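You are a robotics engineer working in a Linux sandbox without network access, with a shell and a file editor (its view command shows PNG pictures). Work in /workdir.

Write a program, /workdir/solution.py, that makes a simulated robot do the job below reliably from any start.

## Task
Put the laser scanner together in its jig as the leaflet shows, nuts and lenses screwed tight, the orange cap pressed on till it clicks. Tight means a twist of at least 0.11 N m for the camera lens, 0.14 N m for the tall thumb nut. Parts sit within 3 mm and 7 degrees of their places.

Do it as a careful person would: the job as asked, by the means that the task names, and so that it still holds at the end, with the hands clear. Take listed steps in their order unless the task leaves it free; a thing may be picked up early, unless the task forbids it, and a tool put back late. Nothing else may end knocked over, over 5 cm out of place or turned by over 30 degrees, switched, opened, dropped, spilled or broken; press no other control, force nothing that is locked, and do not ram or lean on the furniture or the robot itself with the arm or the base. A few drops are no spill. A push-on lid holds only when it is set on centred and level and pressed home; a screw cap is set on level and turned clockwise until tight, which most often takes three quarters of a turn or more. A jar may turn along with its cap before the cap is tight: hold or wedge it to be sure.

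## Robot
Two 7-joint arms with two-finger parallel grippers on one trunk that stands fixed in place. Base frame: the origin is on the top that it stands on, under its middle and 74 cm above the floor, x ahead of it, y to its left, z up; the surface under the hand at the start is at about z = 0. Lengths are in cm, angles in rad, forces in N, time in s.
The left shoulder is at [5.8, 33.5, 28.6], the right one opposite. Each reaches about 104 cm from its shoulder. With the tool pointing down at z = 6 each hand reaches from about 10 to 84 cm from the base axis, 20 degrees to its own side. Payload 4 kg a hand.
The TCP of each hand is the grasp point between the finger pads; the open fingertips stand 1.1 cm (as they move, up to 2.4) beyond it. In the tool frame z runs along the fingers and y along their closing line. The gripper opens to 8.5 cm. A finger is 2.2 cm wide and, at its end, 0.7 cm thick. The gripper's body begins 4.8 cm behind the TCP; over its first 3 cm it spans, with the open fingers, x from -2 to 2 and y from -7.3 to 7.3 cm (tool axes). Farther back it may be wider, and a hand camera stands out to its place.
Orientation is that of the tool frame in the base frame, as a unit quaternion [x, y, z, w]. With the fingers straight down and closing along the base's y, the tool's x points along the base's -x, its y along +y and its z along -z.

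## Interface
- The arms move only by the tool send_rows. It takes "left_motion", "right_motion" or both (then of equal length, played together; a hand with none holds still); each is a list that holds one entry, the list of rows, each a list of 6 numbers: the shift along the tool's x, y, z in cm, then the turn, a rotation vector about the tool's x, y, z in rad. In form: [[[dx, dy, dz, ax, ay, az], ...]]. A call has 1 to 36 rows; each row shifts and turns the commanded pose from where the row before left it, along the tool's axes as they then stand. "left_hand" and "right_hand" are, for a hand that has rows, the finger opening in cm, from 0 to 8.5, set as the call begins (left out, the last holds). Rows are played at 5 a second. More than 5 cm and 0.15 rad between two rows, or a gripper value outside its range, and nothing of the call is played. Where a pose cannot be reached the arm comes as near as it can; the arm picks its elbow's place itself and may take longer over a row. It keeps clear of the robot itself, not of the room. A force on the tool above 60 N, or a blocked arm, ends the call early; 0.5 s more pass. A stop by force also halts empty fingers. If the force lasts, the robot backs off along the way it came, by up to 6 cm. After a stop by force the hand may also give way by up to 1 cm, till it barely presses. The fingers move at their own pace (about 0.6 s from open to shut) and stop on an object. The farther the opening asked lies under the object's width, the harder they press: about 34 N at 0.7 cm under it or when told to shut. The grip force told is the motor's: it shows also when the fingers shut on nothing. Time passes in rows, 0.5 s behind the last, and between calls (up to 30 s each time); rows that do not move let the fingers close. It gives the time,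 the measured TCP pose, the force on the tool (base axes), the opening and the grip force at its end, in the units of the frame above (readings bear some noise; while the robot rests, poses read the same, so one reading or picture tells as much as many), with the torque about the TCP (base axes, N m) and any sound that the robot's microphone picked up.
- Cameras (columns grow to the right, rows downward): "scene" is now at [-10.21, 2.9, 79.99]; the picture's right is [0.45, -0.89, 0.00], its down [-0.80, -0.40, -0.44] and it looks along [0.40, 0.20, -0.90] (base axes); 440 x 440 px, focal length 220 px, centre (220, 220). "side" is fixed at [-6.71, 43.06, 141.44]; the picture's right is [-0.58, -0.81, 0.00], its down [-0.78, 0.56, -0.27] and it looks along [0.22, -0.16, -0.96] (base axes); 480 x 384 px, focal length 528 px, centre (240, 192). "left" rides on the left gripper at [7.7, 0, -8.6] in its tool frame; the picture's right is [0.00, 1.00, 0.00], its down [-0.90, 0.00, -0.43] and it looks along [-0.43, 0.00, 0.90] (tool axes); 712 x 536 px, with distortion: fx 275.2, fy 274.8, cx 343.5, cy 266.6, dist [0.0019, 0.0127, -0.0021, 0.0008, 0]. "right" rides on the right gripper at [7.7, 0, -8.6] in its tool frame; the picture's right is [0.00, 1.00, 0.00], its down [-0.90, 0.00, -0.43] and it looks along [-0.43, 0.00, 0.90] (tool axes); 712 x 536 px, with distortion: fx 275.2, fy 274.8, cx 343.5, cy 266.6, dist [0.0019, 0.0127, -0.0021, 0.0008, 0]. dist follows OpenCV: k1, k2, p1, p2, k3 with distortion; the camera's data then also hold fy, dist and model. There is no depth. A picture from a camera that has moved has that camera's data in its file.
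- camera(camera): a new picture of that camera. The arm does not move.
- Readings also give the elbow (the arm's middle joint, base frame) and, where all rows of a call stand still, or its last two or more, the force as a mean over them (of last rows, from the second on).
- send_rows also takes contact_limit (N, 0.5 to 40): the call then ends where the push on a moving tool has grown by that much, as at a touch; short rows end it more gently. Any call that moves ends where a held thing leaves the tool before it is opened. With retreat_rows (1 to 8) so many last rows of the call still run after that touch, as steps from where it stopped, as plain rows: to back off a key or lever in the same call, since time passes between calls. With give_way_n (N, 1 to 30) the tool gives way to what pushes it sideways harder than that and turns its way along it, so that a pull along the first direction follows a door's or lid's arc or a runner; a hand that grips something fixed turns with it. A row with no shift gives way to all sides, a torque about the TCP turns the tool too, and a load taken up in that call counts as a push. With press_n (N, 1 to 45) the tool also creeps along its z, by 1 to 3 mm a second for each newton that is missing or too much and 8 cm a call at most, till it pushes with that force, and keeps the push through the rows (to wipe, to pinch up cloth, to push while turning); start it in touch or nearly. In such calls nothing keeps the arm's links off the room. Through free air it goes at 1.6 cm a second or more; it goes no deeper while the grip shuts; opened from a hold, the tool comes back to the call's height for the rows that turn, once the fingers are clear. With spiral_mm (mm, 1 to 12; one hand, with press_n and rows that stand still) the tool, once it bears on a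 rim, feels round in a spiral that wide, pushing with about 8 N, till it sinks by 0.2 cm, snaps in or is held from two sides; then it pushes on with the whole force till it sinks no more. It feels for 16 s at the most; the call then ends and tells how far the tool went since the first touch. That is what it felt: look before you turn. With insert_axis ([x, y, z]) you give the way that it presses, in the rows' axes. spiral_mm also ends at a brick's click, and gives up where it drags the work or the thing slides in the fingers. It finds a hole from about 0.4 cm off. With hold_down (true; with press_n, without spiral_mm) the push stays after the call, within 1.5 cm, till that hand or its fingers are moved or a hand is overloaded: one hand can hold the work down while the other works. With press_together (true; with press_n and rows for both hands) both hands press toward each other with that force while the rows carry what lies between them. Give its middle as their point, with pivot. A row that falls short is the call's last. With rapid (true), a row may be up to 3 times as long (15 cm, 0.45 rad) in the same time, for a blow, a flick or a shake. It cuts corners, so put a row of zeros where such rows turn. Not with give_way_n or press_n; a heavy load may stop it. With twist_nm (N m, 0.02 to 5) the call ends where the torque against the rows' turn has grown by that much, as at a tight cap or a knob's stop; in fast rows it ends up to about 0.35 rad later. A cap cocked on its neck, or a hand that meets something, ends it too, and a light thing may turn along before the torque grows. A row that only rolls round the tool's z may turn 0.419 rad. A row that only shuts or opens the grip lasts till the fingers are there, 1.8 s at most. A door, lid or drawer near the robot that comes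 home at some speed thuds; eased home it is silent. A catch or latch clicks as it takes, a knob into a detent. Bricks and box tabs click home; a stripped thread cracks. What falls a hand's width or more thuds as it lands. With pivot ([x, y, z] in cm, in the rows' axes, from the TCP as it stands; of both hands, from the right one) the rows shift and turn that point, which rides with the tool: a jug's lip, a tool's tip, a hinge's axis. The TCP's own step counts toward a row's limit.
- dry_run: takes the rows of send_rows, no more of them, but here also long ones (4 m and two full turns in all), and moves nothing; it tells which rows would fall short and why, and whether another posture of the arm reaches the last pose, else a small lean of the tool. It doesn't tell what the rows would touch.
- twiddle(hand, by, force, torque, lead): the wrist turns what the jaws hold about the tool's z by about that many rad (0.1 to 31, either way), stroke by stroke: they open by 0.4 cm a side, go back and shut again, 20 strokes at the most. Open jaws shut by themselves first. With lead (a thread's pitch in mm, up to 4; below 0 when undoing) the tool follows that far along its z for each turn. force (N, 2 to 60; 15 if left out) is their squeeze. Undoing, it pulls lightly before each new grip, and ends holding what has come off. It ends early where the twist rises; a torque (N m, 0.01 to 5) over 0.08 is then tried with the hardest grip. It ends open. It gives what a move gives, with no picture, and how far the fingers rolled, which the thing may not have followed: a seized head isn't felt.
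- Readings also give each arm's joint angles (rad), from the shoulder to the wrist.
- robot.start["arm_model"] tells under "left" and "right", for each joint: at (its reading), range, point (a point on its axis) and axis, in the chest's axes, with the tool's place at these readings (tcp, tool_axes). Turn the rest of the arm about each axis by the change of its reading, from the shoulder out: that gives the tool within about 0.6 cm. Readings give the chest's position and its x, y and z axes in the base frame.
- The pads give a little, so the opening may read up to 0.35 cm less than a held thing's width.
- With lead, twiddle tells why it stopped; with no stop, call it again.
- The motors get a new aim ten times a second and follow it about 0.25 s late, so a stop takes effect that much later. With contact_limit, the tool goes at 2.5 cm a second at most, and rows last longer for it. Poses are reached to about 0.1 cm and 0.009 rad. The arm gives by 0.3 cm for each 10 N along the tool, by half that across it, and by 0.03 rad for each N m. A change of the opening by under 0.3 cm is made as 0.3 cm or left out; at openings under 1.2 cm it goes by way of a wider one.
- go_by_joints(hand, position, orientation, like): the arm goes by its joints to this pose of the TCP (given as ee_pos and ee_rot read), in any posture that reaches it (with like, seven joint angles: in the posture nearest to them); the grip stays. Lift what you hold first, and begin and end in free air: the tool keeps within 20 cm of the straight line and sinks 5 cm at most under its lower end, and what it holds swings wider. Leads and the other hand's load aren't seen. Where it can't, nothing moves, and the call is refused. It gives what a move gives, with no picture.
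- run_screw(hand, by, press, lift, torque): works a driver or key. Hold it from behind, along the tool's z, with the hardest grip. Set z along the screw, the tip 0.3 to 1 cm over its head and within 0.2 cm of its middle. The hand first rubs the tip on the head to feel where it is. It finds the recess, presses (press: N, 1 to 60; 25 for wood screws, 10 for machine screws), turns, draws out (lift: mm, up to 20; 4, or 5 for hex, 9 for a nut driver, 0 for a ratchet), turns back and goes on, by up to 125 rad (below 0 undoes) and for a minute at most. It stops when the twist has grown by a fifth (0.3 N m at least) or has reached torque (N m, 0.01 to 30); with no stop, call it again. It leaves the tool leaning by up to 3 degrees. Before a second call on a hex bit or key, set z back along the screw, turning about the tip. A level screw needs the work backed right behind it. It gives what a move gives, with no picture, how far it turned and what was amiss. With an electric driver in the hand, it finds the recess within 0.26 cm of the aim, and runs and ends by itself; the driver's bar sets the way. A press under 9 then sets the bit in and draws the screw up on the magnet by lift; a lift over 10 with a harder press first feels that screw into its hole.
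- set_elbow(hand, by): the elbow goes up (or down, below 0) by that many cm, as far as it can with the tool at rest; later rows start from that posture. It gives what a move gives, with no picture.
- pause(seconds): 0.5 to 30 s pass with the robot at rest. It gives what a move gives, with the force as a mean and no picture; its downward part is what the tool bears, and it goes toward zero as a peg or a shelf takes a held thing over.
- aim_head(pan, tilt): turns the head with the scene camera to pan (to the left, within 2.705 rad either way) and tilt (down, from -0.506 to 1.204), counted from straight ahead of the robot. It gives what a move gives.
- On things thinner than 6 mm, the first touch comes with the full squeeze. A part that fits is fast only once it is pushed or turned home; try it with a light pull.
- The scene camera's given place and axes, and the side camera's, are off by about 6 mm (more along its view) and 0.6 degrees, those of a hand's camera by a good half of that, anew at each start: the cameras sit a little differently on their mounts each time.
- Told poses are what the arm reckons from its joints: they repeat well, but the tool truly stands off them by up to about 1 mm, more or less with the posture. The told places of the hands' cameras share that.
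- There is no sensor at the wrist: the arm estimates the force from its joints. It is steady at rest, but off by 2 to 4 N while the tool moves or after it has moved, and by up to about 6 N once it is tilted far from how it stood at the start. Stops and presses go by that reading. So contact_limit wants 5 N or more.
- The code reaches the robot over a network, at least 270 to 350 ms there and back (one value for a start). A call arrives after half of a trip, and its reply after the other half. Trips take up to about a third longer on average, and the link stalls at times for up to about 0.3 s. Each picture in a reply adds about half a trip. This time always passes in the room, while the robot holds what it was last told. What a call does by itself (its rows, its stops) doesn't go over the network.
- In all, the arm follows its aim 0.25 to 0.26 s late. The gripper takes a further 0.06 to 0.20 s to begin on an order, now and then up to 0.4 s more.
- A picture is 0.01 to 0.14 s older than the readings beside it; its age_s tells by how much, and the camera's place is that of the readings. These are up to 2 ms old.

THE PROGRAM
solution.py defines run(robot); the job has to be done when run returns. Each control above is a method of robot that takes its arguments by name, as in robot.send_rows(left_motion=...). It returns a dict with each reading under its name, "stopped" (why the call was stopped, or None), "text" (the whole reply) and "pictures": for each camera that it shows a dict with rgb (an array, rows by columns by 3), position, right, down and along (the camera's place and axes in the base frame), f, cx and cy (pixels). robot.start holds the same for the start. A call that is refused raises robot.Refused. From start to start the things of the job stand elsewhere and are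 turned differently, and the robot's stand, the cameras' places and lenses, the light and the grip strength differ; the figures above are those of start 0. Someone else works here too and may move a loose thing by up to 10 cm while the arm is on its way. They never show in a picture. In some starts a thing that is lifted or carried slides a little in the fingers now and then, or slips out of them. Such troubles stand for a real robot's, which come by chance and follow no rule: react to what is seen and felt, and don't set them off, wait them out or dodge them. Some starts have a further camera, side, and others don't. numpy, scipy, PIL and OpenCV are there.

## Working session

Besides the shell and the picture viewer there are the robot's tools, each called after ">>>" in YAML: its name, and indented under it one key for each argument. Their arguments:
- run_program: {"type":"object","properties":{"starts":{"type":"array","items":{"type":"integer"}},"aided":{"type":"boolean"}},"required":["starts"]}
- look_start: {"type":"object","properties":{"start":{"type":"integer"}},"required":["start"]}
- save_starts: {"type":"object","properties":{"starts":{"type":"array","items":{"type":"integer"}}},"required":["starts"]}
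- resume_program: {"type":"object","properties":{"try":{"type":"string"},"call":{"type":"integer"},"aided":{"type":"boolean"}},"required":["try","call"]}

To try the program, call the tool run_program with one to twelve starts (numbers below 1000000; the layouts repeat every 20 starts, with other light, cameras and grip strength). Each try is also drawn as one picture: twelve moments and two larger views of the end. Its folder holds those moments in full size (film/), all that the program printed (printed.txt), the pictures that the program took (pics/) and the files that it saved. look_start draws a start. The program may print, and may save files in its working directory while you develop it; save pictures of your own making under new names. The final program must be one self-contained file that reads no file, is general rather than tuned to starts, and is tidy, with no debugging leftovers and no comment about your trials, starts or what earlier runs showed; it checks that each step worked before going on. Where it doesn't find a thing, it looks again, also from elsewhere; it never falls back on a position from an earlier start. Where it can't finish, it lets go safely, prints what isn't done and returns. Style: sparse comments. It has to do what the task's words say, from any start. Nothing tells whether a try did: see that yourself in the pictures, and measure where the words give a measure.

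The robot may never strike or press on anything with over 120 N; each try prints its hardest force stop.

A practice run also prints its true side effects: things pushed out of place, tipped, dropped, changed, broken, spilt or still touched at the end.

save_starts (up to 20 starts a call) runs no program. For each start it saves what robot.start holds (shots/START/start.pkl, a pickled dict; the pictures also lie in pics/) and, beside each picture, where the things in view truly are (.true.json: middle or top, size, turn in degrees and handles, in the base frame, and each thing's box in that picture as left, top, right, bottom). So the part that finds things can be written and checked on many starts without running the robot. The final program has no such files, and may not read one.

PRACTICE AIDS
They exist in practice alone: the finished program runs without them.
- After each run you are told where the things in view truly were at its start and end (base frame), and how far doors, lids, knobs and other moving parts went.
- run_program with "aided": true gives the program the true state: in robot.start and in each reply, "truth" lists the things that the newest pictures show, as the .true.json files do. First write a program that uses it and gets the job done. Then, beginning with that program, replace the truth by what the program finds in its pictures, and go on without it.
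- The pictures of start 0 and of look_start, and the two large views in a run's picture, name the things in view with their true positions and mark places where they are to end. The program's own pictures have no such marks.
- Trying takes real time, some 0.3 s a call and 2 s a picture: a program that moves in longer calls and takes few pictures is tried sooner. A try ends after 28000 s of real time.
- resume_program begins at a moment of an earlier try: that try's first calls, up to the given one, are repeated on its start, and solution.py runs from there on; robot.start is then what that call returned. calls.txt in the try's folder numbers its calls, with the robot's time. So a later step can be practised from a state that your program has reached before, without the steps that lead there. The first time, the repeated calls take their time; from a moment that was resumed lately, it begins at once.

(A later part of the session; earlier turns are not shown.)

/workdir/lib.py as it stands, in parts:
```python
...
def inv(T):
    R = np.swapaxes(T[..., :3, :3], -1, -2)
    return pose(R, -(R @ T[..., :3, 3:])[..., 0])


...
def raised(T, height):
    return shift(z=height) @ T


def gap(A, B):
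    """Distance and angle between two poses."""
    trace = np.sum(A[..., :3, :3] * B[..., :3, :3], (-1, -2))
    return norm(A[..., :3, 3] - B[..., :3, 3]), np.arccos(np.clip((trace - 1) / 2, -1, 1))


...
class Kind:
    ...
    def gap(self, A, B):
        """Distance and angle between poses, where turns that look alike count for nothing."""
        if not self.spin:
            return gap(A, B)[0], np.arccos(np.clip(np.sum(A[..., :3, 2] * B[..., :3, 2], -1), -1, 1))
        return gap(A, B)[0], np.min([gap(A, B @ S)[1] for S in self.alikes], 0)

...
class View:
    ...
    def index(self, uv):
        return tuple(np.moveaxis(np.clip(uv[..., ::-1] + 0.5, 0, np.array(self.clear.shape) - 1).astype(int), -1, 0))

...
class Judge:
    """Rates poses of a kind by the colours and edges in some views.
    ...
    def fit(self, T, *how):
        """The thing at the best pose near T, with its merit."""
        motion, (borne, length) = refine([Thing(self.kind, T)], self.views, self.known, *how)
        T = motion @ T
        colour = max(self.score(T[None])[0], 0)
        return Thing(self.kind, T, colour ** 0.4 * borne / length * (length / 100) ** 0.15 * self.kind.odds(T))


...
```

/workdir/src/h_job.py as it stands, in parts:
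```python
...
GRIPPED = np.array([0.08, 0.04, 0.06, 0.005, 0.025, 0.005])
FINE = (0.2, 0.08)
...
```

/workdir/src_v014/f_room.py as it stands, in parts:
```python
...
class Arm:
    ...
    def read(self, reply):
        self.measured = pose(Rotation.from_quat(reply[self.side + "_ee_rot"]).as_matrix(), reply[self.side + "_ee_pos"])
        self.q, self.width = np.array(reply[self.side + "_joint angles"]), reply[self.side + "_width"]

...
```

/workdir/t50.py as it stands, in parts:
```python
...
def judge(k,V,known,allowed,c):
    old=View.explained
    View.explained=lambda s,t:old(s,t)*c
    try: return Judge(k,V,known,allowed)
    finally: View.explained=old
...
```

```bash
cd /workdir && cat src/h_job.py
```

```text
# ---------------------------------------------------------------- the job

# In the leaflet's order. Places are in the shell's frame from its underside; entry is how far a part goes in.
Step = namedtuple("Step", "name x y foot entry host")
STEPS = [
    Step("shell", 0, 0, 0, 0.9, "jig"), Step("card", 0, CARD_Y, 0.35, 0.9, "shell"), Step("battery", 0, BATTERY_Y, 0.35, 0.9, "shell"),
    Step("laser", 0, 0, 0.4, 1.0, "shell"), *[Step("camera", CAMERA_X * a, 0, 0.4, 0.95, "shell") for a in BOTH],
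    Step("cover", 0, 0, 1.4, 2.0, "shell"), *[Step("nut", STUD_X * a, 0, 3.6, 1.4, "shell") for a in BOTH],
    *[Step("ring", CAMERA_X * a, 0, 3.6, 1.0, "camera") for a in BOTH], Step("cap", 0, 0, 3.7, 0.9, "laser"),
    *[Step("lens", CAMERA_X * a, 0, 3.9, 0.7, "camera") for a in BOTH]]
UNDERSIDE = 1.5
SEARCH_ORDER = [("shell", "cover"), ("card", "battery"), ("laser", "ring", "cap"), ("lens", "camera", "nut")]
CLOSE_EYES = [(2, -9, 18), (2, 9, 18), (12, 0, 17)]
SNUG = np.array([0.12, 0.12, 0.04, 0.015, 0.015, 0.02])
GRIPPED = np.array([0.08, 0.04, 0.06, 0.005, 0.025, 0.005])
FINE = (0.2, 0.08)


def within(place, radius):
    return lambda places: norm((places - place)[:, :2]) < radius


def is_seated(thing, part):
    distance, angle = part.kind.gap(thing.T, part.T)
    return distance < 0.3 and angle < 0.12


class Job(Planner):
    """Things of merit 0 are only supposed to be where they are: they have fallen, or been let go and not yet checked."""

    def __init__(self, robot):
        super().__init__([Arm(robot, side) for side in SIDES])
        self.robot, self.setbacks = robot, 0

    # ---- getting about

    def travel(self, arm, stance, opening=None):
        if not self.other(arm).is_parked:
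            self.park(self.other(arm))
        arm.is_parked, arm.aim = False, stance.tool
        self.fly(arm, stance, opening)

    def fly(self, arm, stance, opening=None):
        if opening is not None and abs(arm.width - opening) > 0.25:
            arm.set_jaws(opening)
        above, *swings = self.route(arm, stance)
        if gap(above.tool, arm.pose)[0] > 0.1:
            arm.move(above.tool)
        for tool, q in swings:
            arm.swing(q, tool)
        if gap(arm.pose, stance.tool)[0] > 0.1:
            arm.move(stance.tool)

    def park(self, arm):
        self.fly(arm, arm.parking)
        arm.is_parked = True

    def backed(self, arm, stance, motion):
        """The stance after a straight move from it."""
        tool = shift(*motion) @ stance.tool
        return Stance(tool, follow(arm.side, stance.q, line(stance.tool, tool))[-1])

    # ---- looking

    def view(self, picture, arm=None):
        view = View(picture) if arm is None else View(picture, arm.mount, arm.width)
        hide_rod(view, MAST * [[1], [0.8]], 6)
        for each in self.arms:
            each.hide(view, each is arm)
        return view

    def picture(self, arm, masked=True):
        view = self.view(self.robot.camera(camera=arm.side)["pictures"][arm.side], arm)
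        arm.correct(view.carrier)
        return self.room.mask(view) if masked else view

    def look(self, aim, eyes, arm=None, yaw=None, masked=True):
        """Pictures of the aim from these places around it, by this arm if it can."""
        options = []
        for each in sorted(self.arms, key=lambda each: (each is not arm, each.is_parked)):
            cost, stances = self.vantage(each, aim, eyes, yaw)
            options.append((cost + 1.5 * len(options), len(options), each, stances))
            if cost < 2.5:
                break
        cost, _, arm, stances = min(options)
        views = []
        for stance in stances if np.isfinite(cost) else ():
            self.travel(arm, stance, 8.5)
            views.append(self.picture(arm, masked))
        return views

    def look_closely(self, aim, arm):
        """After a setback, from another side."""
        return self.look(aim, CLOSE_EYES, arm, RNG.uniform(-PI, PI) if self.setbacks else None)

    def sweep(self, masked=True, again=False):
        """Pictures from along the table, each half by its own arm."""
        room, views = self.room, []
        ys = np.linspace(room.right + 18, room.left - 16, 9) + again * RNG.uniform(-4, 4)
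        for arm in sorted(self.arms, key=lambda arm: arm.is_parked):
            sign = SIDES[arm.side]
            for i, y in enumerate(sorted((y for y in ys if (y - 12) * sign > 0), key=lambda y: -y * sign)):
                x = (room.far - 8) / 2 + (RNG.uniform(-12, 12) if again else 7 * (-1) ** i)
                yaw = RNG.uniform(PI / 2, 3 * PI / 2) if again else PI + sign * PI / 2
                try:
                    views += self.look(np.array([x, y, 0]), [(6, 0, 30)], arm, yaw, masked)
                except Setback:
                    continue
        return views

    def on_table(self, places):
        return (places[:, 0] > 2) & (places[:, 1] > self.room.right + 3) & (self.room.distance(places) > 0)

    def missing(self):
        return [step.name for step in STEPS[sum(part.merit > 0 for part in self.placed):]]

    def lacks(self, name):
        return self.missing().count(name) > sum(thing.kind.name == name for thing in self.loose)

    def recognise(self, views, groups, names, hints=()):
        for group in groups:
            wanted = [name for name in names if name in group]
            for _ in range(2):
                found = find(wanted, views, self.things(), self.on_table, hints)
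                for thing in found:
                    (self.loose if thing.kind.leans else self.fixed).append(thing)
                    wanted.remove(thing.kind.name)
                if not found:
                    break

    def survey(self):
        """Find all loose things anew. Those that don't show are taken to be where they were."""
        hints, views = self.loose, self.sweep(again=True)
        self.loose = []
        self.recognise(views, SEARCH_ORDER, self.missing(), hints)
        for hint in hints:
            if self.lacks(hint.kind.name) and not any(overlap(hint, thing) for thing in self.loose):
                self.loose.append(hint)

    def prepare(self):
        """Learn the room, calibrate the hand cameras on the jig, and find all things."""
        views = [self.view(self.robot.start["pictures"]["scene"])]
        for pan in (-0.35, 0.55):
            self.robot.aim_head(pan=pan, tilt=1.0)
            views.append(self.view(self.robot.camera(camera="scene")["pictures"]["scene"]))
        self.furnish(views)
        for tries in range(4):
            with contextlib.suppress(Setback):
                for arm in sorted(self.arms, key=lambda arm: norm(arm.parking.q - arm.q)):
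                    self.park(arm)
                survey = self.sweep(masked=False, again=tries > 0)
                self.furnish(views + survey)
                survey += self.find_jig(list(map(self.room.mask, survey)))
                break
        else:
            raise Defeat("the jig is not to be found")
        boards = ("optics board", "casing board")
        self.recognise(survey, [SEARCH_ORDER[0], boards, *SEARCH_ORDER[1:]], [*boards, *self.missing()])

    def furnish(self, views):
        self.room = Room(views)
        for arm in self.arms:
            arm.parking = self.parking(arm)

    def find_jig(self, survey):
        """Find the jig and calibrate the hand cameras on it. Returns the further views taken for that."""
        for jig in find(["jig"], survey, [], self.on_table):
            views = []
            for arm in sorted(self.arms, key=lambda arm: arm.is_parked):
                x, y, _ = shoulder(arm.side) - jig.place
                for turned in (-1.6, 0, 1.6):
                    views += self.look(jig.place, [(7, 0, 24)], arm, np.arctan2(y, x) + turned * SIDES[arm.side])
            close = [view for view in survey + views if norm(view.camera[:3, 3] - jig.place) < 42]
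            calibrate(jig, close, [arm.mount for arm in self.arms])
            jig.T = min(jig.T @ turn("z", [0, PI]), key=lambda T: colour_at(apply(T, NOTCH), "yellow", close))
            borne, length = refine([jig], close, (), SNUG, FINE)[1]
            if borne > max(0.3 * length, 400):
                self.fixed.append(jig)
                return views
        for arm in self.arms:
            arm.mount[:] = MOUNT
        raise Setback("the jig can't be made out")

    def inspect(self, views, place, radius, names):
        """Find anew the loose things around a place, and those named."""
        near = [thing for thing in self.loose if within(place, radius)(thing.place[None])[0]]
        self.loose = [thing for thing in self.loose if thing not in near]
        names = [thing.kind.name for thing in near] + [name for name in names if all(thing.kind.name != name for thing in near)]
        found = find(names, views, self.things(), within(place, radius + 1), near, 0.25)
        self.loose += found
        return found

    def locate(self, name, seat):
        """A loose thing of this name, seen from close by. One that has gone astray comes first."""
        nearby = []
        for _ in range(6):
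            guesses = nearby or [thing for thing in self.loose if thing.kind.name == name]
            if guesses:
                guess = max(guesses, key=lambda thing: (not thing.merit, norm(thing.place - seat[:3, 3]) < 8, thing.merit))
                move = self.plan(guess, seat) if guess.merit else None
                views = self.look_closely(guess.place, move and move.arm)
                if guess.merit:
                    rivals = [rival for rival in SEARCH_ORDER[-1] if name in SEARCH_ORDER[-1] and rival in self.missing()]
                    found = [thing for thing in self.inspect(views, guess.place, 4.0, rivals) if thing.kind.name == name]
                    if found:
                        return self.righted(min(found, key=lambda thing: norm(thing.place - guess.place)))
                else:
                    self.loose.remove(guess)
                nearby = find([name], views, self.things(), within(guess.place, 18))
                self.loose += nearby
            else:
                self.survey()
            if self.lacks(name) and not nearby:
                jig, side = self.fixed[0], RNG.choice(BOTH) * RNG.uniform(1.2, 1.9)
                views = self.look((jig.place + seat[:3, 3]) / 2, CLOSE_EYES, yaw=yaw_of(jig.T) + side)
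                thing = self.sight(Thing(KINDS[name], seat), views, within(jig.place, 14))
                if thing.merit > 0.27:
                    self.loose.append(thing)
                    return self.righted(thing)
        raise (Setback if self.setbacks < 2 else Defeat)(f"no {name} is to be found")

    def sight(self, part, views, allowed):
        """The best fit of a part in its seat, over it, or elsewhere on the work, where colours tell little."""
        self.align(views, [part])
        known = self.things(part)
        judge, sigma = Judge(part.kind, views, known, 0.3), SNUG * [1, 1, 2, 2, 2, 1]
        fits = [judge.fit(raised(part.T, height), sigma, FINE) for height in (0, 0.35, 0.7)]
        for thing in find([part.kind.name], views, known, allowed, contest=0.3) if fits[0].merit < 0.33 else ():
            fits.append(judge.fit(thing.T, sigma, FINE))
            fits[-1].merit *= 0.6 if min(separation(thing, other) for other in known) < -0.25 else 1
        return max(fits, key=lambda thing: thing.merit * (1.1 if is_seated(thing, part) else 1))

    def righted(self, thing):
        """Lift a thing out of its ground. If its top and bottom look alike, it stands upright or has toppled off its board."""
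        top = 50 * UP + sum(thing.place - board.place for board in self.fixed if board.kind.name == "casing board")
        sunk = -Relief(self.fixed).over(apply(thing.T, thing.kind.hull), -0.4).min()
        thing.T = raised(max(thing.T @ thing.kind.alikes, key=lambda T: round(T[:3, 2] @ top, 3)), np.clip(sunk, 0, 0.3))
        return thing

    def align(self, views, others=()):
        """Fit the jig and what is in it to the views. Returns by how much it seems too high."""
        body = [self.fixed[0], *self.placed]
        motion, (borne, length) = refine([thing for thing in body if thing.merit], views, others,
                                         np.array([0.2, 0.2, 0.1, 1e-4, 1e-4, 0.01]), (0.3, 0.12, 0.07))
        if borne < 0.2 * length:
            raise Setback("the jig can't be made out")
        for thing in body:
            thing.T = raised(motion, -motion[2, 3]) @ thing.T
        return motion[2, 3]

    def seat(self, step):
        """Where a part belongs, going by what it goes on or in."""
        frame = (self.placed or self.fixed)[0].T
        seat = flat(*frame[:2, 3], UNDERSIDE, yaw_of(frame)) @ shift(step.x, step.y, step.foot + SHAPES[step.name].height / 2)
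        for host in self.placed[1:]:
            if host.kind.name == step.host and norm((host.T - seat)[:2, 3]) < 1:
                seat[:2, 3] = (seat + host.T)[:2, 3] / 2
        return seat

    # ---- handling

    def pick(self, thing, move):
        arm, grip, kind = move.arm, move.grip, thing.kind
        self.travel(arm, self.backed(arm, move.pick, -STANDOFF * move.pick.tool[:3, 2]), min(grip.width + move.play, 8.5))
        motion, (borne, length) = refine([thing], [self.picture(arm)], self.things(thing), SNUG, FINE)
        if borne < max(0.37 - 0.04 * self.setbacks, 0.2) * length:
            raise Setback(f"the {kind.name} is no longer there")
        goal = motion @ move.pick.tool
        arm.move(goal @ shift(z=-4))
        for _ in range(2):
            if arm.move(goal, 0.5, touch=8) or gap(arm.pose, goal)[0] < 0.3:
                break
        else:
            arm.move(goal @ shift(z=-STANDOFF))
            raise Setback(f"something is in the way of the {kind.name}")
        if lies_thin(thing):
            arm.press(8)
            arm.press(8, **{arm.side + "_hand": 0.0})
        else:
            arm.set_jaws(0)
        if not -0.45 < arm.width - grip.width < min(0.3 + 0.1 * self.setbacks, 0.6):
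            self.let_go(arm, grip.width + move.play)
            raise Setback(f"the fingers missed the {kind.name}")
        self.loose.remove(thing)
        arm.held, arm.grip = Thing(kind, inv(arm.pose) @ goal @ inv(move.hold)), grip
        arm.move(raised(arm.pose, 1.8), 0.6)

    def let_go(self, arm, opening):
        arm.held = None
        arm.set_jaws(opening)
        arm.move(arm.pose @ shift(z=-STANDOFF), 1.5)

    def lower(self, arm, target, entry):
        """Come down on the target till it is felt there, or twice at one height."""
        arm.move(raised(target, entry + 0.3), 1.0, touch=10)
        height = np.inf
        for _ in range(4):
            arrived = arm.move(raised(target, -0.5), 0.16, touch=5)
            before, height = height, (arm.pose - target)[2, 3]
            if arrived or height < 0.25 or before - height < 0.15:
                break

    def set_down(self, arm, stance):
        self.travel(arm, self.backed(arm, stance, [0, 0, 4]))
        self.lower(arm, stance.tool, 1.2)
        self.loose.append(Thing(arm.held.kind, FLAT.rested(arm.held.kind, (stance.tool @ arm.held.T)[None])[0]))
        self.let_go(arm, arm.grip.width + 1.4)

    def put_aside(self, arm):
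        """Set what is held down in the open, as near upright as it goes, or else as it hangs."""
        relief, faces = Relief(self.things()), sorted((face for face, _, _ in arm.grip.rests), key=tilt_of)
        for face in *faces, *FLAT.rested(arm.held.kind, (DOWN @ arm.held.T)[None]):
            _, stance = self.spot(arm, arm.grip, inv(arm.held.T), face, arm.pose[:3, 3], relief, [arm])
            if stance:
                return self.set_down(arm, stance)
        raise Setback(f"there is no place for the {arm.held.kind.name}")

    def sight_held(self, arm, view, doubt):
        """Find how the part sits between the pads. Tells whether, beyond that doubt, it has slid."""
        tool, taken, tips = arm.pose, arm.held.T, shift(z=fingertip(arm.grip.width) - 0.5)
        judge = Judge(arm.held.kind, [view])
        firm = judge.fit(tool @ taken, GRIPPED, FINE, tool[:3, :3])
        sunk, pitch = grid([0, 0.35, 0.7, 1.1], [-0.25, -0.12, 0, 0.12, 0.25])
        slid = max((judge.fit(T, GRIPPED * [1, 1, 2, 1, 2, 1], FINE, tool[:3, :3])
                    for T in raised(tool, -sunk) @ tips @ turn("y", pitch) @ inv(tips) @ taken), key=lambda thing: thing.merit)
        distance, angle = gap(slid.T, firm.T)
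        has_slid = slid.merit > (1 + doubt) * firm.merit + 0.03 and (distance > 0.25 or angle > 0.07)
        arm.held.T = inv(tool) @ (slid if has_slid else firm).T
        return has_slid

    def hover(self, arm, step):
        """Bring the held part over its seat. Returns the turn in which it is to go in."""
        grip, hold = arm.grip, arm.held.T
        turns = grip.turns[grip.turns[:, 2, 2] > 0]
        (cost, stances), = self.reaches([arm], grip, inv(hold)[None], self.seat(step) @ turns, grip.width + RELEASE,
                                        Relief(self.things()))
        askew = tilt_of(DOWN @ hold) > 0.08 or norm(hold[:2, 3]) > 0.25
        if not np.isfinite(cost).any() or step.name in THREADS and askew:
            arm.failed += list(stances.tool[0])
            raise Setback(f"the {step.name} can't be put in as it is held")
        number = cost.argmin()
        self.travel(arm, self.backed(arm, Stance(stances.tool[0, number], stances.q[0, number]), [0, 0, step.entry + 3]))
        return turns[number]

    def insert(self, arm, step):
        """Put the held part in its seat, or on the start of its thread.

        If it stays too high but is twice caught from both sides, it has slid unseen and is in all the same.
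        """
        stop = THREADS[step.name].length if step.name in THREADS else 0
        turned, arm.heard, caught = self.hover(arm, step), "", 0
        for tries in range(5):
            arm.move(raised(self.seat(step) @ turned @ inv(arm.held.T), step.entry + 1.3), 1.0)
            view = self.picture(arm)
            if self.sight_held(arm, view, 0.1 if tries else 0.35):
                turned = self.hover(arm, step)
                continue
            arm.correct(raised(arm.pose, -self.align([view], [Thing(arm.held.kind, arm.pose @ arm.held.T)])))
            start = raised(self.seat(step) @ turned @ inv(arm.held.T), stop)
            self.lower(arm, start, step.entry - stop)
            for options in {}, {"spiral_mm": 4}:
                arm.press(13 if step.name == "cap" else 8, **options)
                caught += arm.tells("two sides")
                if (arm.pose - start)[2, 3] < min(0.35, (step.entry - stop) / 2 + 0.03) or "snap" in arm.heard or caught > 1:
                    return
            arm.move(raised(arm.pose, 1.5), 0.5)
        raise Setback(f"the {step.name} won't go in")

    def screw(self, arm, step):
        """Turn the part down its thread till it has twice stopped at the torque; if that goes amiss, off again.

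        Fingers that roll on past the thread's end are slipping. Less torque is asked then, though more than is due.
        """
        thread, kind, axis = THREADS[step.name], arm.held.kind, arm.pose @ arm.held.T
        lowest = self.seat(step)[2, 3] - kind.shape.height / 2 + thread.tips + 0.1 + fingertip(arm.grip.width)
        arm.held, whole, turned, stops = None, 2 * PI * thread.length / thread.pitch, 0.0, 0

        def centre():
            height = lowest + thread.length * np.clip(1 - turned / whole, 0, 1)
            arm.move(flat(*axis[:2, 3], height, yaw_of(arm.pose) + PI) @ DOWN, 0.5, touch=10)

        while turned < whole + 55:
            torque = thread.torque * np.interp(turned - whole, [0, 20], [1, 0.7])
            rolled = arm.twiddle(13 if turned else 3, 15, torque, thread.pitch)
            stopped = arm.tells("torque asked", "too hard")
            turned, stops = turned + max(rolled, 0.5), stops + stopped
            if arm.tells("nothing") or stopped and stops > 1 and (rolled < 0.8 or turned > 0.8 * whole):
                if stopped and turned > 0.5 * whole:
                    return
                break
            centre()
        turned = min(turned, whole)
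        for _ in range(10):
            if not arm.tells("nothing", "come off"):
                centre()
                turned -= arm.twiddle(-13, 60, 1.0, thread.pitch)
        is_off = arm.tells("nothing", "come off")
        self.loose.append(Thing(kind, self.seat(step), 0))
        self.let_go(arm, arm.grip.width + RELEASE)
        raise Setback(f"the {step.name} doesn't draw tight") if is_off else Defeat(f"the {step.name} is jammed on its thread")

    def click(self, arm, cap):
        """Push on the cap's top with shut fingers. Tells whether it has clicked."""
        for force in (18, 28):
            if "snap" not in arm.heard:
                arm.set_jaws(0)
                self.lower(arm, pose(arm.pose[:3, :3], cap.place + (cap.kind.shape.height / 2 + fingertip(0)) * UP), 1.0)
                arm.press(force)
                arm.move(raised(arm.pose, 5))
        return "snap" in arm.heard

    def review(self, arm, part):
        """Tell whether the part is seen in its place, and note where the parts that take others have settled."""
        views = self.look_closely(part.place, arm)
        best = self.sight(part, views, within(part.place, 3))
        if best.merit < 0.2 or not is_seated(best, part):
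            return False
        for thing in self.placed:
            if thing is part or thing.kind.name in ("shell", "camera", "laser"):
                thing.T = refine([thing], views, self.things(thing), SNUG * [1, 1, 0.1, 0.01, 0.01, 0.5], FINE)[0] @ thing.T
        return True

    # ---- the steps

    def carry(self, step):
        """Take the step's part to its seat, or a stage nearer."""
        thing = self.locate(step.name, self.seat(step))
        move = self.plan(thing, self.seat(step))
        if move is None:
            thing, move = self.clearing(thing)
        arm = move.arm
        self.pick(thing, move)
        if move.outcome:
            return self.set_down(arm, move.outcome)
        self.insert(arm, step)
        if step.name in THREADS:
            self.screw(arm, step)
        self.placed.append(Thing(thing.kind, self.seat(step), float(step.name in THREADS)))
        self.let_go(arm, arm.grip.width + RELEASE)

    def advance(self):
        arm = min(self.arms, key=lambda arm: arm.is_parked)
        if arm.held:
            self.put_aside(arm)
        elif self.placed and not self.placed[-1].merit:
            part = self.placed[-1]
            part.merit = float(self.click(arm, part) if part.kind.name == "cap" else self.review(arm, part))
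            if not part.merit:
                self.loose.append(self.placed.pop())
                raise Setback(f"the {part.kind.name} is not in its place")
        else:
            self.carry(STEPS[len(self.placed)])

    def recover(self, setback):
        """Note where it went wrong and what has fallen. After every third setback, search the whole table for the part."""
        print(f"Setback: {setback}.")
        self.setbacks += 1
        if self.setbacks % 3 == 0 and self.missing():
            self.loose = [thing for thing in self.loose if thing.kind.name != self.missing()[0] or not thing.merit]
        for arm in self.arms:
            arm.failed += [] if arm.is_parked else [arm.aim]
            if arm.held and isinstance(setback, Slip):
                self.loose.append(Thing(arm.held.kind, pose(p=arm.pose[:3, 3] * [1, 1, 0] + UP), 0))
                arm.held = None

    def assemble(self):
        for left in range(len(self.missing()), 0, -1):
            self.setbacks, trouble = 0, "it won't be brought into a hold that serves"
            for arm in self.arms:
                arm.failed.clear()
            for _ in range(24):
                try:
                    self.advance()
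                except Setback as setback:
                    self.recover(setback)
                    trouble = setback
                if len(self.missing()) < left:
                    break
            else:
                raise Defeat(trouble)

    def retire(self, arm):
        """Set down what is held, if need be right below, and clear the way."""
        if arm.held:
            with contextlib.suppress(Setback):
                self.put_aside(arm)
        with contextlib.suppress(Setback):
            if arm.held:
                arm.move(raised(arm.pose, -arm.pose[2, 3]), 0.5, touch=8)
                self.let_go(arm, arm.grip.width + RELEASE)
            if arm.parking and not arm.is_parked:
                self.park(arm)


def run(robot):
    job = Job(robot)
    try:
        job.prepare()
        job.assemble()
    except Defeat as defeat:
        print(f"Not done: {', '.join(job.missing())}; {defeat}.")
    for arm in job.arms:
        job.retire(arm)
```

```bash
cd /workdir && cp -r src src_v024b && python - <<'E'
p='src/h_job.py'
s=open(p).read()
old=s[s.index("        tool, taken, tips = arm.pose, arm.held.T, shift"):s.index("        arm.held.T = inv(tool) @ (slid if has_slid else firm).T")]
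new='''        tool, judge = arm.pose, Judge(arm.held.kind, [view])
        firm = judge.fit(tool @ arm.held.T, GRIPPED, FINE, tool[:3, :3])
        slid = max((judge.fit(raised(tool, -sunk) @ arm.held.T, GRIPPED * [1, 1, 2, 1, 2, 1], FINE, tool[:3, :3])
                    for sunk in np.arange(0, 2.5, 0.35)), key=lambda thing: thing.merit)
        distance, angle = gap(slid.T, firm.T)
        has_slid = slid.merit > (1 + doubt) * firm.merit + 0.03 and (distance > 0.25 or angle > 0.07)
'''
s=s.replace(old,new)
open(p,'w').write(s)
E
grep -n "grid(" src/*.py; cat t70.py | head -60
```

```text
src/a_geometry.py:127:def grid(*axes):
src/a_geometry.py:128:    return [a.ravel() for a in np.meshgrid(*axes, indexing="ij")]
src/c_shapes.py:86:                    corners = middle + np.transpose(grid([-hx, hx], [-hy, hy]))
src/e_vision.py:11:    a, b, light = grid(*[1.5 * np.sinh((np.arange(56) - 27.5) / 6.2)] * 2, 3.85 + np.arange(32) / 10)
src/e_vision.py:215:        eye, rays = self.view.camera[:3, 3], self.view.rays(2.0 * np.transpose(grid(*map(np.arange, likely.shape[1:])))[:, ::-1])
src/e_vision.py:277:    shifts = np.transpose(grid(np.arange(-1, 1, 0.06), np.arange(-1, 1, 0.06), np.arange(-1.3, 1.3, 0.1)))
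src/e_vision.py:278:    y, z = grid(np.ravel([[4.33 * b, 4.47 * b, 4.88 * b, 5.02 * b] for b in BOTH]), [-2.7, -2.46, -1.6, -0.8, 0])
src/f_room.py:25:        ground = column(np.transpose(grid(self.XS, self.YS)), 0).reshape(len(self.XS), -1, 3)
src/f_room.py:47:        levels = [grid([-2.0, self.far - inset], [self.right + inset, self.left - inset], [z]) for z, inset in ((0, 2), (9, 14))]
src/g_plan.py:14:        lean, across, depth = grid(np.radians(leans), np.arange(-3, 4) * 0.28, np.arange(-0.3, 1.5, 0.13))
src/g_plan.py:22:        u, v = grid(np.linspace(-span, span, 7 if span else 1), np.linspace(z0 - z1, z1 - z0, 17) / 2)
src/g_plan.py:213:        x, y, z, yaw = grid([14, 22, 30, 36], np.arange(36, 70, 4), [22, 28], PI + np.arange(-3, 4) * 0.5)
src/g_plan.py:221:        yaws, pitch, roll, scale = grid(np.arange(16) * PI / 8, [0, 0.3, -0.3, 0.55, -0.55], [0, 0.3, -0.3, 0.55, -0.55], [1, 1.3])
from ev import *
np.set_printoptions(precision=2,suppress=True,linewidth=170)
out=[]
for d in sorted(glob.glob('runs/0*_start*/events.pkl')):
    d=d.split('/')[1]
    if int(d[:3])<15: continue
    last=None
    for e in events(d):
        if e['what']!='held': continue
        (n,H,_),=e['held']; T=e['tool']@H; ts=e['now'].get(n) or []
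        ts=[t for t in ts if norm(np.array(t['centre'])-T[:3,3])<3.5]
        first=not(last and last[0]==n and e['n']-last[1]<12); last=(n,e['n'])
        if not ts: continue
        t=min(ts,key=lambda t:norm(np.array(t['centre'])-T[:3,3])); P=tpose(n,t); dz=(P-T)[2,3]
        out.append((d,e['n'],n,first,dz,t['tilt'],np.degrees(tilt_of(T))))
        if first and (abs(dz)>0.3 or t['tilt']>4): print(d,e['n'],n,'true-est',(P-T)[:3,3],'tilt',t['tilt'],f'est {np.degrees(tilt_of(T)):.0f} lean {np.degrees(tilt_of(e["tool"]@DOWN)):.0f} w',e['width'])
print(len(out)); pickle.dump(out,open('cache/held_index.pkl','wb'))
```

```bash
cd /workdir && cat src/a_geometry.py src/b_arm.py src/f_room.py
```

```text
"""Assemble the laser scanner in its jig. Lengths are in cm, poses are 4x4 matrices."""
import contextlib
import copy
import functools
from collections import namedtuple

import cv2
import numpy as np
from scipy.sparse.csgraph import dijkstra
from scipy.spatial.transform import Rotation

PI = np.pi
UP = np.array([0.0, 0.0, 1.0])
RNG = np.random.default_rng(0)
cv2.setNumThreads(1)


class Defeat(Exception):
    """The job can't be finished."""


class Setback(Defeat):
    """A step did not come off and may be tried afresh."""


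class Refusal(Setback):
    """The robot did not take an order."""


class Slip(Setback):
    """What was held has left the fingers."""


# ---------------------------------------------------------------- geometry

def norm(v):
    return np.linalg.norm(v, axis=-1)


def unit(v):
    v = np.asarray(v, float)
    return v / np.maximum(norm(v), 1e-9)[..., None]


def wrap(angle):
    return (angle + PI) % (2 * PI) - PI


def pose(R=None, p=(0, 0, 0)):
    R, p = np.eye(3) if R is None else R, np.asarray(p, float)
    T = np.zeros(np.broadcast_shapes(R.shape[:-2], p.shape[:-1]) + (4, 4))
    T[..., :3, :3], T[..., :3, 3], T[..., 3, 3] = R, p, 1
    return T


def shift(x=0.0, y=0.0, z=0.0):
    return pose(p=np.stack(np.broadcast_arrays(x, y, z), -1))


def turn(axis, angle):
    angle = np.asarray(angle, float)
    i, j = (("xyz".index(axis) + k) % 3 for k in (1, 2))
    T = np.tile(np.eye(4), angle.shape + (1, 1))
    T[..., i, i] = T[..., j, j] = np.cos(angle)
    T[..., j, i], T[..., i, j] = np.sin(angle), -np.sin(angle)
    return T


def inv(T):
    R = np.swapaxes(T[..., :3, :3], -1, -2)
    return pose(R, -(R @ T[..., :3, 3:])[..., 0])


def apply(T, points):
    return points @ np.swapaxes(T[..., :3, :3], -1, -2) + T[..., None, :3, 3]


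def spread(poses, points):
    """A fast and coarse apply() for many poses."""
    T = np.float32(poses)
    moved = (T[:, :3, :3].reshape(-1, 3) @ np.float32(points).T).reshape(len(T), 3, len(points)) + T[:, :3, 3:]
    return np.swapaxes(moved, 1, 2)


def rotation(vector):
    return Rotation.from_rotvec(vector).as_matrix()


def rotvec(R):
    return Rotation.from_matrix(R[..., :3, :3]).as_rotvec()


def nudge(T, step):
    """Shift T by step[:3] and turn it about its own origin by step[3:], in base axes."""
    return pose(rotation(step[..., 3:]) @ T[..., :3, :3], T[..., :3, 3] + step[..., :3])


def raised(T, height):
    return shift(z=height) @ T


def gap(A, B):
    """Distance and angle between two poses."""
    trace = np.sum(A[..., :3, :3] * B[..., :3, :3], (-1, -2))
    return norm(A[..., :3, 3] - B[..., :3, 3]), np.arccos(np.clip((trace - 1) / 2, -1, 1))


def yaw_of(T):
    return np.arctan2(T[..., 1, 0], T[..., 0, 0])


def tilt_of(T):
    return np.arccos(np.clip(T[..., 2, 2], -1, 1))


def flat(x, y, z, yaw):
    return shift(x, y, z) @ turn("z", yaw)


def line(A, B, step=4.0, angle=0.13):
    """Poses on the straight way from A (left out) to B."""
    way = np.r_[B[:3, 3] - A[:3, 3], rotvec(B @ inv(A))]
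    n = int(max(norm(way[:3]) / step, norm(way[3:]) / angle)) + 1
    return nudge(A, np.arange(1, n + 1)[:, None] / n * way)


def grid(*axes):
    return [a.ravel() for a in np.meshgrid(*axes, indexing="ij")]


# ---------------------------------------------------------------- arms

SIDES = {"left": 1, "right": -1}
UPPER_ARM, FOREARM, HAND = 42.08, 31.435, 30.95
JOINT_SIGNS = {"left": np.array([-1, 1, 1, 1, 1, 1, 1]), "right": np.array([1, 1, -1, 1, -1, 1, -1])}
JOINT_LIMITS = np.array([3.054, 2.199, 3.054, 2.53, 3.054, 2.042, 3.054])
LINKS = np.array([[0, 0.54, 0], [0, 0.635, 21.04], [0, -0.64, 21.04], [0, -0.635, 20.84],
                  [0, -0.02, 10.595], [0, -0.015, 16.745], [0, 0, 14.205]])
FLANGE = turn("z", PI)
DOWN = turn("y", PI)
MOUNT = shift(7.7, 0, -8.6) @ turn("y", -0.4451) @ turn("z", PI / 2)


def shoulder(side):
    return np.array([6.0, 33.0 * SIDES[side], 28.6])


def forward(side, q):
    """The frames of the seven joints and of the tool, along the first axis."""
    q = np.asarray(q) * JOINT_SIGNS[side]
    frames = [pose(p=np.broadcast_to(shoulder(side), q.shape[:-1] + (3,)))]
    for i, link in enumerate(LINKS * [1, SIDES[side], 1]):
        frames.append(frames[-1] @ turn("zy"[i % 2], q[..., i]) @ pose(p=link))
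    frames[-1] = frames[-1] @ FLANGE
    return np.array(frames)


def inverse(side, T, swivel):
    """Joint angles for tool poses, with the elbow swung from straight up by swivel."""
    wrist = T[..., :3, 3] - HAND * T[..., :3, 2] - shoulder(side)
    cosine = (norm(wrist) ** 2 - UPPER_ARM ** 2 - FOREARM ** 2) / (2 * UPPER_ARM * FOREARM)
    bend = np.arccos(np.clip(cosine, -1, 1))
    lift = np.arctan2(FOREARM * np.sin(bend), UPPER_ARM + FOREARM * np.cos(bend))[..., None]
    across = unit(np.cross(UP, wrist))
    out = np.cos(swivel) * np.cross(unit(wrist), across) + np.sin(swivel) * across
    upper = np.cos(lift) * unit(wrist) + np.sin(lift) * out
    sign = np.where(np.sum(upper[..., :2] * wrist[..., :2], -1) < 0, -1, 1)
    q1, q2 = np.arctan2(sign * upper[..., 1], sign * upper[..., 0]), sign * np.arccos(upper[..., 2])
    A = turn("z", q1) @ turn("y", q2)
    fore = (inv(A)[..., :3, :3] @ (wrist - UPPER_ARM * upper)[..., None])[..., 0]
    q3 = np.arctan2(fore[..., 1], fore[..., 0])
    M = inv(A @ turn("z", q3) @ turn("y", bend)) @ T @ FLANGE
    sign = np.where(M[..., 0, 2] < 0, -1, 1)
    q = [q1, q2, q3, bend, np.arctan2(sign * M[..., 1, 2], sign * M[..., 0, 2]), sign * tilt_of(M),
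         np.arctan2(sign * M[..., 2, 1], -sign * M[..., 2, 0])]
    return np.stack(q, -1) * JOINT_SIGNS[side]


def slack(q):
    """How far postures are from the joints' ends; negative where they won't do."""
    margins = JOINT_LIMITS - np.abs(q) - [0.1, 0.1, 0.1, 0.015, 0.1, 0.1, 0.1]
    return np.minimum((margins * [1, 1, 1, 4, 1, 1, 1]).min(-1), q[..., 3] - 0.3)


def follow(side, q, path):
    """The postures that the arm takes along a path of rows: it moves its joints least."""
    postures = []
    for T in path:
        for _ in range(2):
            frames = forward(side, q)
            axes = np.array([frames[i, :3, 2 - i % 2] for i in range(7)]) * JOINT_SIGNS[side][:, None]
            J = np.r_[np.cross(axes, frames[7, :3, 3] - frames[:7, :3, 3]).T / 100, axes.T]
            error = np.r_[(T - frames[7])[:3, 3] / 100, rotvec(T @ inv(frames[7]))]
            q = q + J.T @ np.linalg.solve(J @ J.T + 1e-5 * np.eye(6), error)
        postures.append(q)
    return np.array(postures)


def limbs(side, q):
    """Points along the arm, from its shoulder to the back of the gripper."""
    joints = np.moveaxis(forward(side, q)[[1, 3, 5, 6], ..., :3, 3], 0, -2)
    weights = np.array([np.interp(np.r_[0:1:6j, 1.2:2:5j, 2.33:3:3j], range(4), row) for row in np.eye(4)])
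    return weights.T @ joints




# ---------------------------------------------------------------- the room

BALL = sphere(30)
MAST = np.array([[-1.0, 0, 0], [-10, 0, 80]])
PILLARS = {side: shoulder(side) * np.array([[1, 1, 0], [1, 1, 1]]) for side in SIDES}
LEAFLET_WIDTH, LEAFLET_DEPTH, LEAFLET_HEIGHT, LEAFLET_LEAN = 42, 19.3, 26.5, 13.5


def to_segment(points, ends):
    way = ends[1] - ends[0]
    return norm(points - ends[0] - np.clip((points - ends[0]) @ way / (way @ way), 0, 1)[..., None] * way)


def hide_rod(view, ends, radius):
    view.hide(np.concatenate([end + radius * BALL for end in ends]))


class Room:
    """The table and the leaflet, from where the green mat shows. Walls stand at the far and the left edge."""
    XS, YS = np.arange(-15, 95), np.arange(-85, 115)

    def __init__(self, views):
        ground = column(np.transpose(grid(self.XS, self.YS)), 0).reshape(len(self.XS), -1, 3)
        seen = green = 0
        for view in views:
            index = view.index(view.project(ground))
            shown = view.clear[index] > 0
            seen, green = seen + shown, green + (shown & (ODDS[:2, view.codes[index]].max(0) > 0.4))
        self.bare = green > 0.6 * seen
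        mat = cv2.morphologyEx(np.uint8(green > 0.15 * seen), cv2.MORPH_OPEN, np.ones((3, 3)))
        rows, columns = self.XS[mat.sum(1) > 20], self.YS[mat.sum(0) > 12]
        if len(rows) < 30 or len(columns) < 30:
            raise Setback("the table is not to be seen")
        self.far, self.right, self.left = rows.max(), columns.min(), columns.max()

        covered = np.float32(np.where(mat, -1, seen > 0) * (self.YS >= self.right) * (self.YS <= self.left))
        pattern = np.pad(np.ones((7, LEAFLET_WIDTH + 1), np.float32), ((3, 0), (5, 5)), constant_values=-1)
        fit = cv2.filter2D(covered, -1, pattern, anchor=(pattern.shape[1] // 2, 3))
        fit[np.abs(self.XS - (self.far - LEAFLET_DEPTH - 1)) > 4] = -np.inf
        i, j = np.unravel_index(fit.argmax(), fit.shape)
        self.leaflet = np.array([self.XS[i] - 0.5, self.YS[j], 0])

    def mask(self, view):
        """Leave only the table in a view."""
        levels = [grid([-2.0, self.far - inset], [self.right + inset, self.left - inset], [z]) for z, inset in ((0, 2), (9, 14))]
        view.clear &= view.silhouette(np.hstack(levels).T)
        side = [(-0.5, 0), (LEAFLET_DEPTH + 1, 0), (LEAFLET_LEAN, LEAFLET_HEIGHT + 1)]
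        view.hide(self.leaflet + [(x, b * (LEAFLET_WIDTH / 2 + 1), z) for x, z in side for b in BOTH])
        return view

    def is_bare(self, points):
        i, j = (np.clip(np.round(points[..., k] - axis[0]), 0, len(axis) - 1).astype(int) for k, axis in enumerate((self.XS, self.YS)))
        return self.bare[i, j]

    def distance(self, points):
        """How far points are from the walls, the shelf over the table, the leaflet, and the mast with all behind it."""
        x, y, z = np.moveaxis(points, -1, 0)
        ahead, aside = self.leaflet[0] - x, np.abs(y - self.leaflet[1])
        face = (ahead * LEAFLET_HEIGHT + z * LEAFLET_LEAN) / np.hypot(LEAFLET_HEIGHT, LEAFLET_LEAN)
        leaflet = np.maximum(np.maximum(face, z - LEAFLET_HEIGHT), aside - LEAFLET_WIDTH / 2)
        shelf = np.maximum(self.far - 33 - x, 0.9 * (60 - z + 0.45 * (self.far - x)))
        mast = np.hypot(np.maximum(x - np.interp(z, MAST[:, 2], MAST[:, 0]), 0), y) - 5
        return np.min([self.far - 3 - x, self.left - 1.5 - y, leaflet, shelf, mast], 0)


# ---------------------------------------------------------------- moving the arms

def hand_balls(width):
    """Balls in the tool frame that cover the gripper: x, y, z and radius."""
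    fingers = [(0, b * (width / 2 + 0.5), fingertip(width) - z, r) for b in BOTH for z, r in ((0.7, 1.3), (3.0, 1.8))]
    wide = [(x, b * y, z, r) for b in BOTH for x, y, z, r in ((0, 4.8, -5.5, 2.6), (5.8, 2.7, -14.8, 2.8))]
    return np.array(fingers + wide + [(0, 0, -10, 4.3), (8.1, 0, -9.9, 2.8), (-4.4, 0, -9.8, 2.6)])


@functools.lru_cache(None)
def hand_points(width):
    """Points on the fingers' ends, and coarser ones on the rest of the gripper."""
    fine, coarse = [], []
    for number, (x0, x1, corners) in enumerate(gripper_pieces(width)):
        points, spacing = (fine, 0.45) if number in (0, 1, 4, 5) else (coarse, 1.1)
        for a, b in zip(corners, np.roll(corners, 1, 0)):
            for y, z in np.linspace(a, b, int(norm(b - a) / spacing) + 1, endpoint=False):
                points += [(x, y, z) for x in np.linspace(x0, x1, int((x1 - x0) / spacing) + 2)]
    fine = np.array(fine)
    return fine[fine[:, 2] > fingertip(width) - 3], np.array(coarse)


class Arm:
    """One arm. pose is that of its tool as the pictures have it; its readings fall short of that by bias."""
    GUARD = 20

    def __init__(self, robot, side):
        self.robot, self.side, self.mount, self.bias = robot, side, MOUNT.copy(), np.zeros(3)
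        self.held = self.grip = self.parking = None
        self.stopped, self.heard, self.is_parked, self.failed = "", "", False, []
        self.told, self.q, self.width = self.readings(robot.start)
        self.pose = self.aim = self.told

    def readings(self, reply):
        turned, place, q, width = (reply[f"{self.side}_{name}"] for name in ("ee_rot", "ee_pos", "joint angles", "width"))
        return pose(Rotation.from_quat(turned).as_matrix(), place), np.array(q), width

    def correct(self, T):
        self.pose, self.bias = T, (T - self.told)[:3, 3]

    def is_at(self, goal, leeway=0.45):
        distance, angle = gap(self.pose, goal)
        return not self.stopped and distance < leeway and angle < 0.035

    def tells(self, *reasons):
        return any(reason in self.stopped for reason in reasons)

    def call(self, control, goal=None, **arguments):
        """Run a control. The goal, where the readings bear it out, is known more finely than they are."""
        try:
            reply = getattr(self.robot, control)(**arguments)
        except self.robot.Refused as refusal:
            raise Refusal(f"the {self.side} arm refused: {refusal}") from None
        self.told, self.q, self.width = self.readings(reply)
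        self.heard += "".join(text for text in reply["text"].splitlines() if text.startswith("heard"))
        self.stopped = reply["stopped"] or ""
        self.pose = shift(*self.bias) @ self.told
        if goal is not None and self.is_at(goal, 0.2):
            self.pose = goal
        if self.held and (self.tells("left the") or self.width < self.grip.width / 2 - 0.3):
            raise Slip(f"the {self.held.kind.name} slipped out")
        return reply

    def rows(self, rows, goal=None, **options):
        return self.call("send_rows", goal, **{self.side + "_motion": [rows.tolist()]}, **options)

    def move(self, target, step=3.0, touch=None):
        """Go straight to the target. With touch, stop at that force and tell whether it got there."""
        limit = touch or self.GUARD * int(target[2, 3] < self.pose[2, 3] - 0.3)
        for _ in range(2):
            path = np.r_[[self.pose], line(self.pose, target, max(step, gap(self.pose, target)[0] / 35))]
            steps = inv(path[:-1]) @ path[1:]
            self.rows(np.c_[steps[:, :3, 3], rotvec(steps)], target, **({"contact_limit": limit} if limit else {}))
            if self.stopped or self.is_at(target, 0.2):
                break
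            limit = limit or self.GUARD
        if not touch and not self.is_at(target):
            raise Setback(f"the {self.side} arm fell short: {self.stopped}")
        return self.is_at(target)

    def swing(self, posture, target, whole=True):
        """Go by the joints. If that is refused, go the same way in short legs, by rows where need be."""
        try:
            self.call("go_by_joints", target, hand=self.side, position=(target[:3, 3] - self.bias).tolist(),
                      orientation=Rotation.from_matrix(target[:3, :3]).as_quat().tolist(), like=posture.tolist())
        except Refusal:
            if not whole:
                return self.move(target)
            for q in np.linspace(self.q, posture, int(np.abs(posture - self.q).max() / 0.25) + 2)[1:-1]:
                self.swing(q, forward(self.side, q)[7], False)
            self.swing(posture, target, False)
        if not self.is_at(target):
            raise Setback(f"the {self.side} arm fell short: {self.stopped}")

    def set_jaws(self, opening):
        self.rows(np.zeros((2, 6)), self.pose, **{self.side + "_hand": float(min(opening, 8.5))})

    def press(self, force, **options):
        """Push straight down."""
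        down = (-self.pose[2, :3]).tolist()
        self.rows(np.zeros((7, 6)), press_n=force, **({"insert_axis": down} if down[2] < 0.995 else {}), **options)

    def twiddle(self, by, force, torque, pitch):
        """Turn what is between the jaws along its thread. Returns how far the fingers rolled."""
        lead = float(np.copysign(10 * pitch, by))
        reply = self.call("twiddle", hand=self.side, by=by, force=force, torque=float(torque), lead=lead)
        return abs(reply.get("fingers rolled", 0))

    def balls(self, stance=None):
        """Balls that cover the arm, as it is or in another stance."""
        tool, q = stance or (self.pose, self.q)
        hand = hand_balls(8.5)
        return np.r_[column(limbs(self.side, q), 5.0), column(apply(tool, hand[:, :3]), hand[:, 3])]

    def hide(self, view, own):
        joints = forward(self.side, self.q)[[1, 3, 5, 7], :3, 3]
        for ends, radius in zip([PILLARS[self.side], *zip(joints, joints[1:])], (6, 6.5) if own else (6, 6.5, 6.5, 10)):
            hide_rod(view, ends, radius)
```

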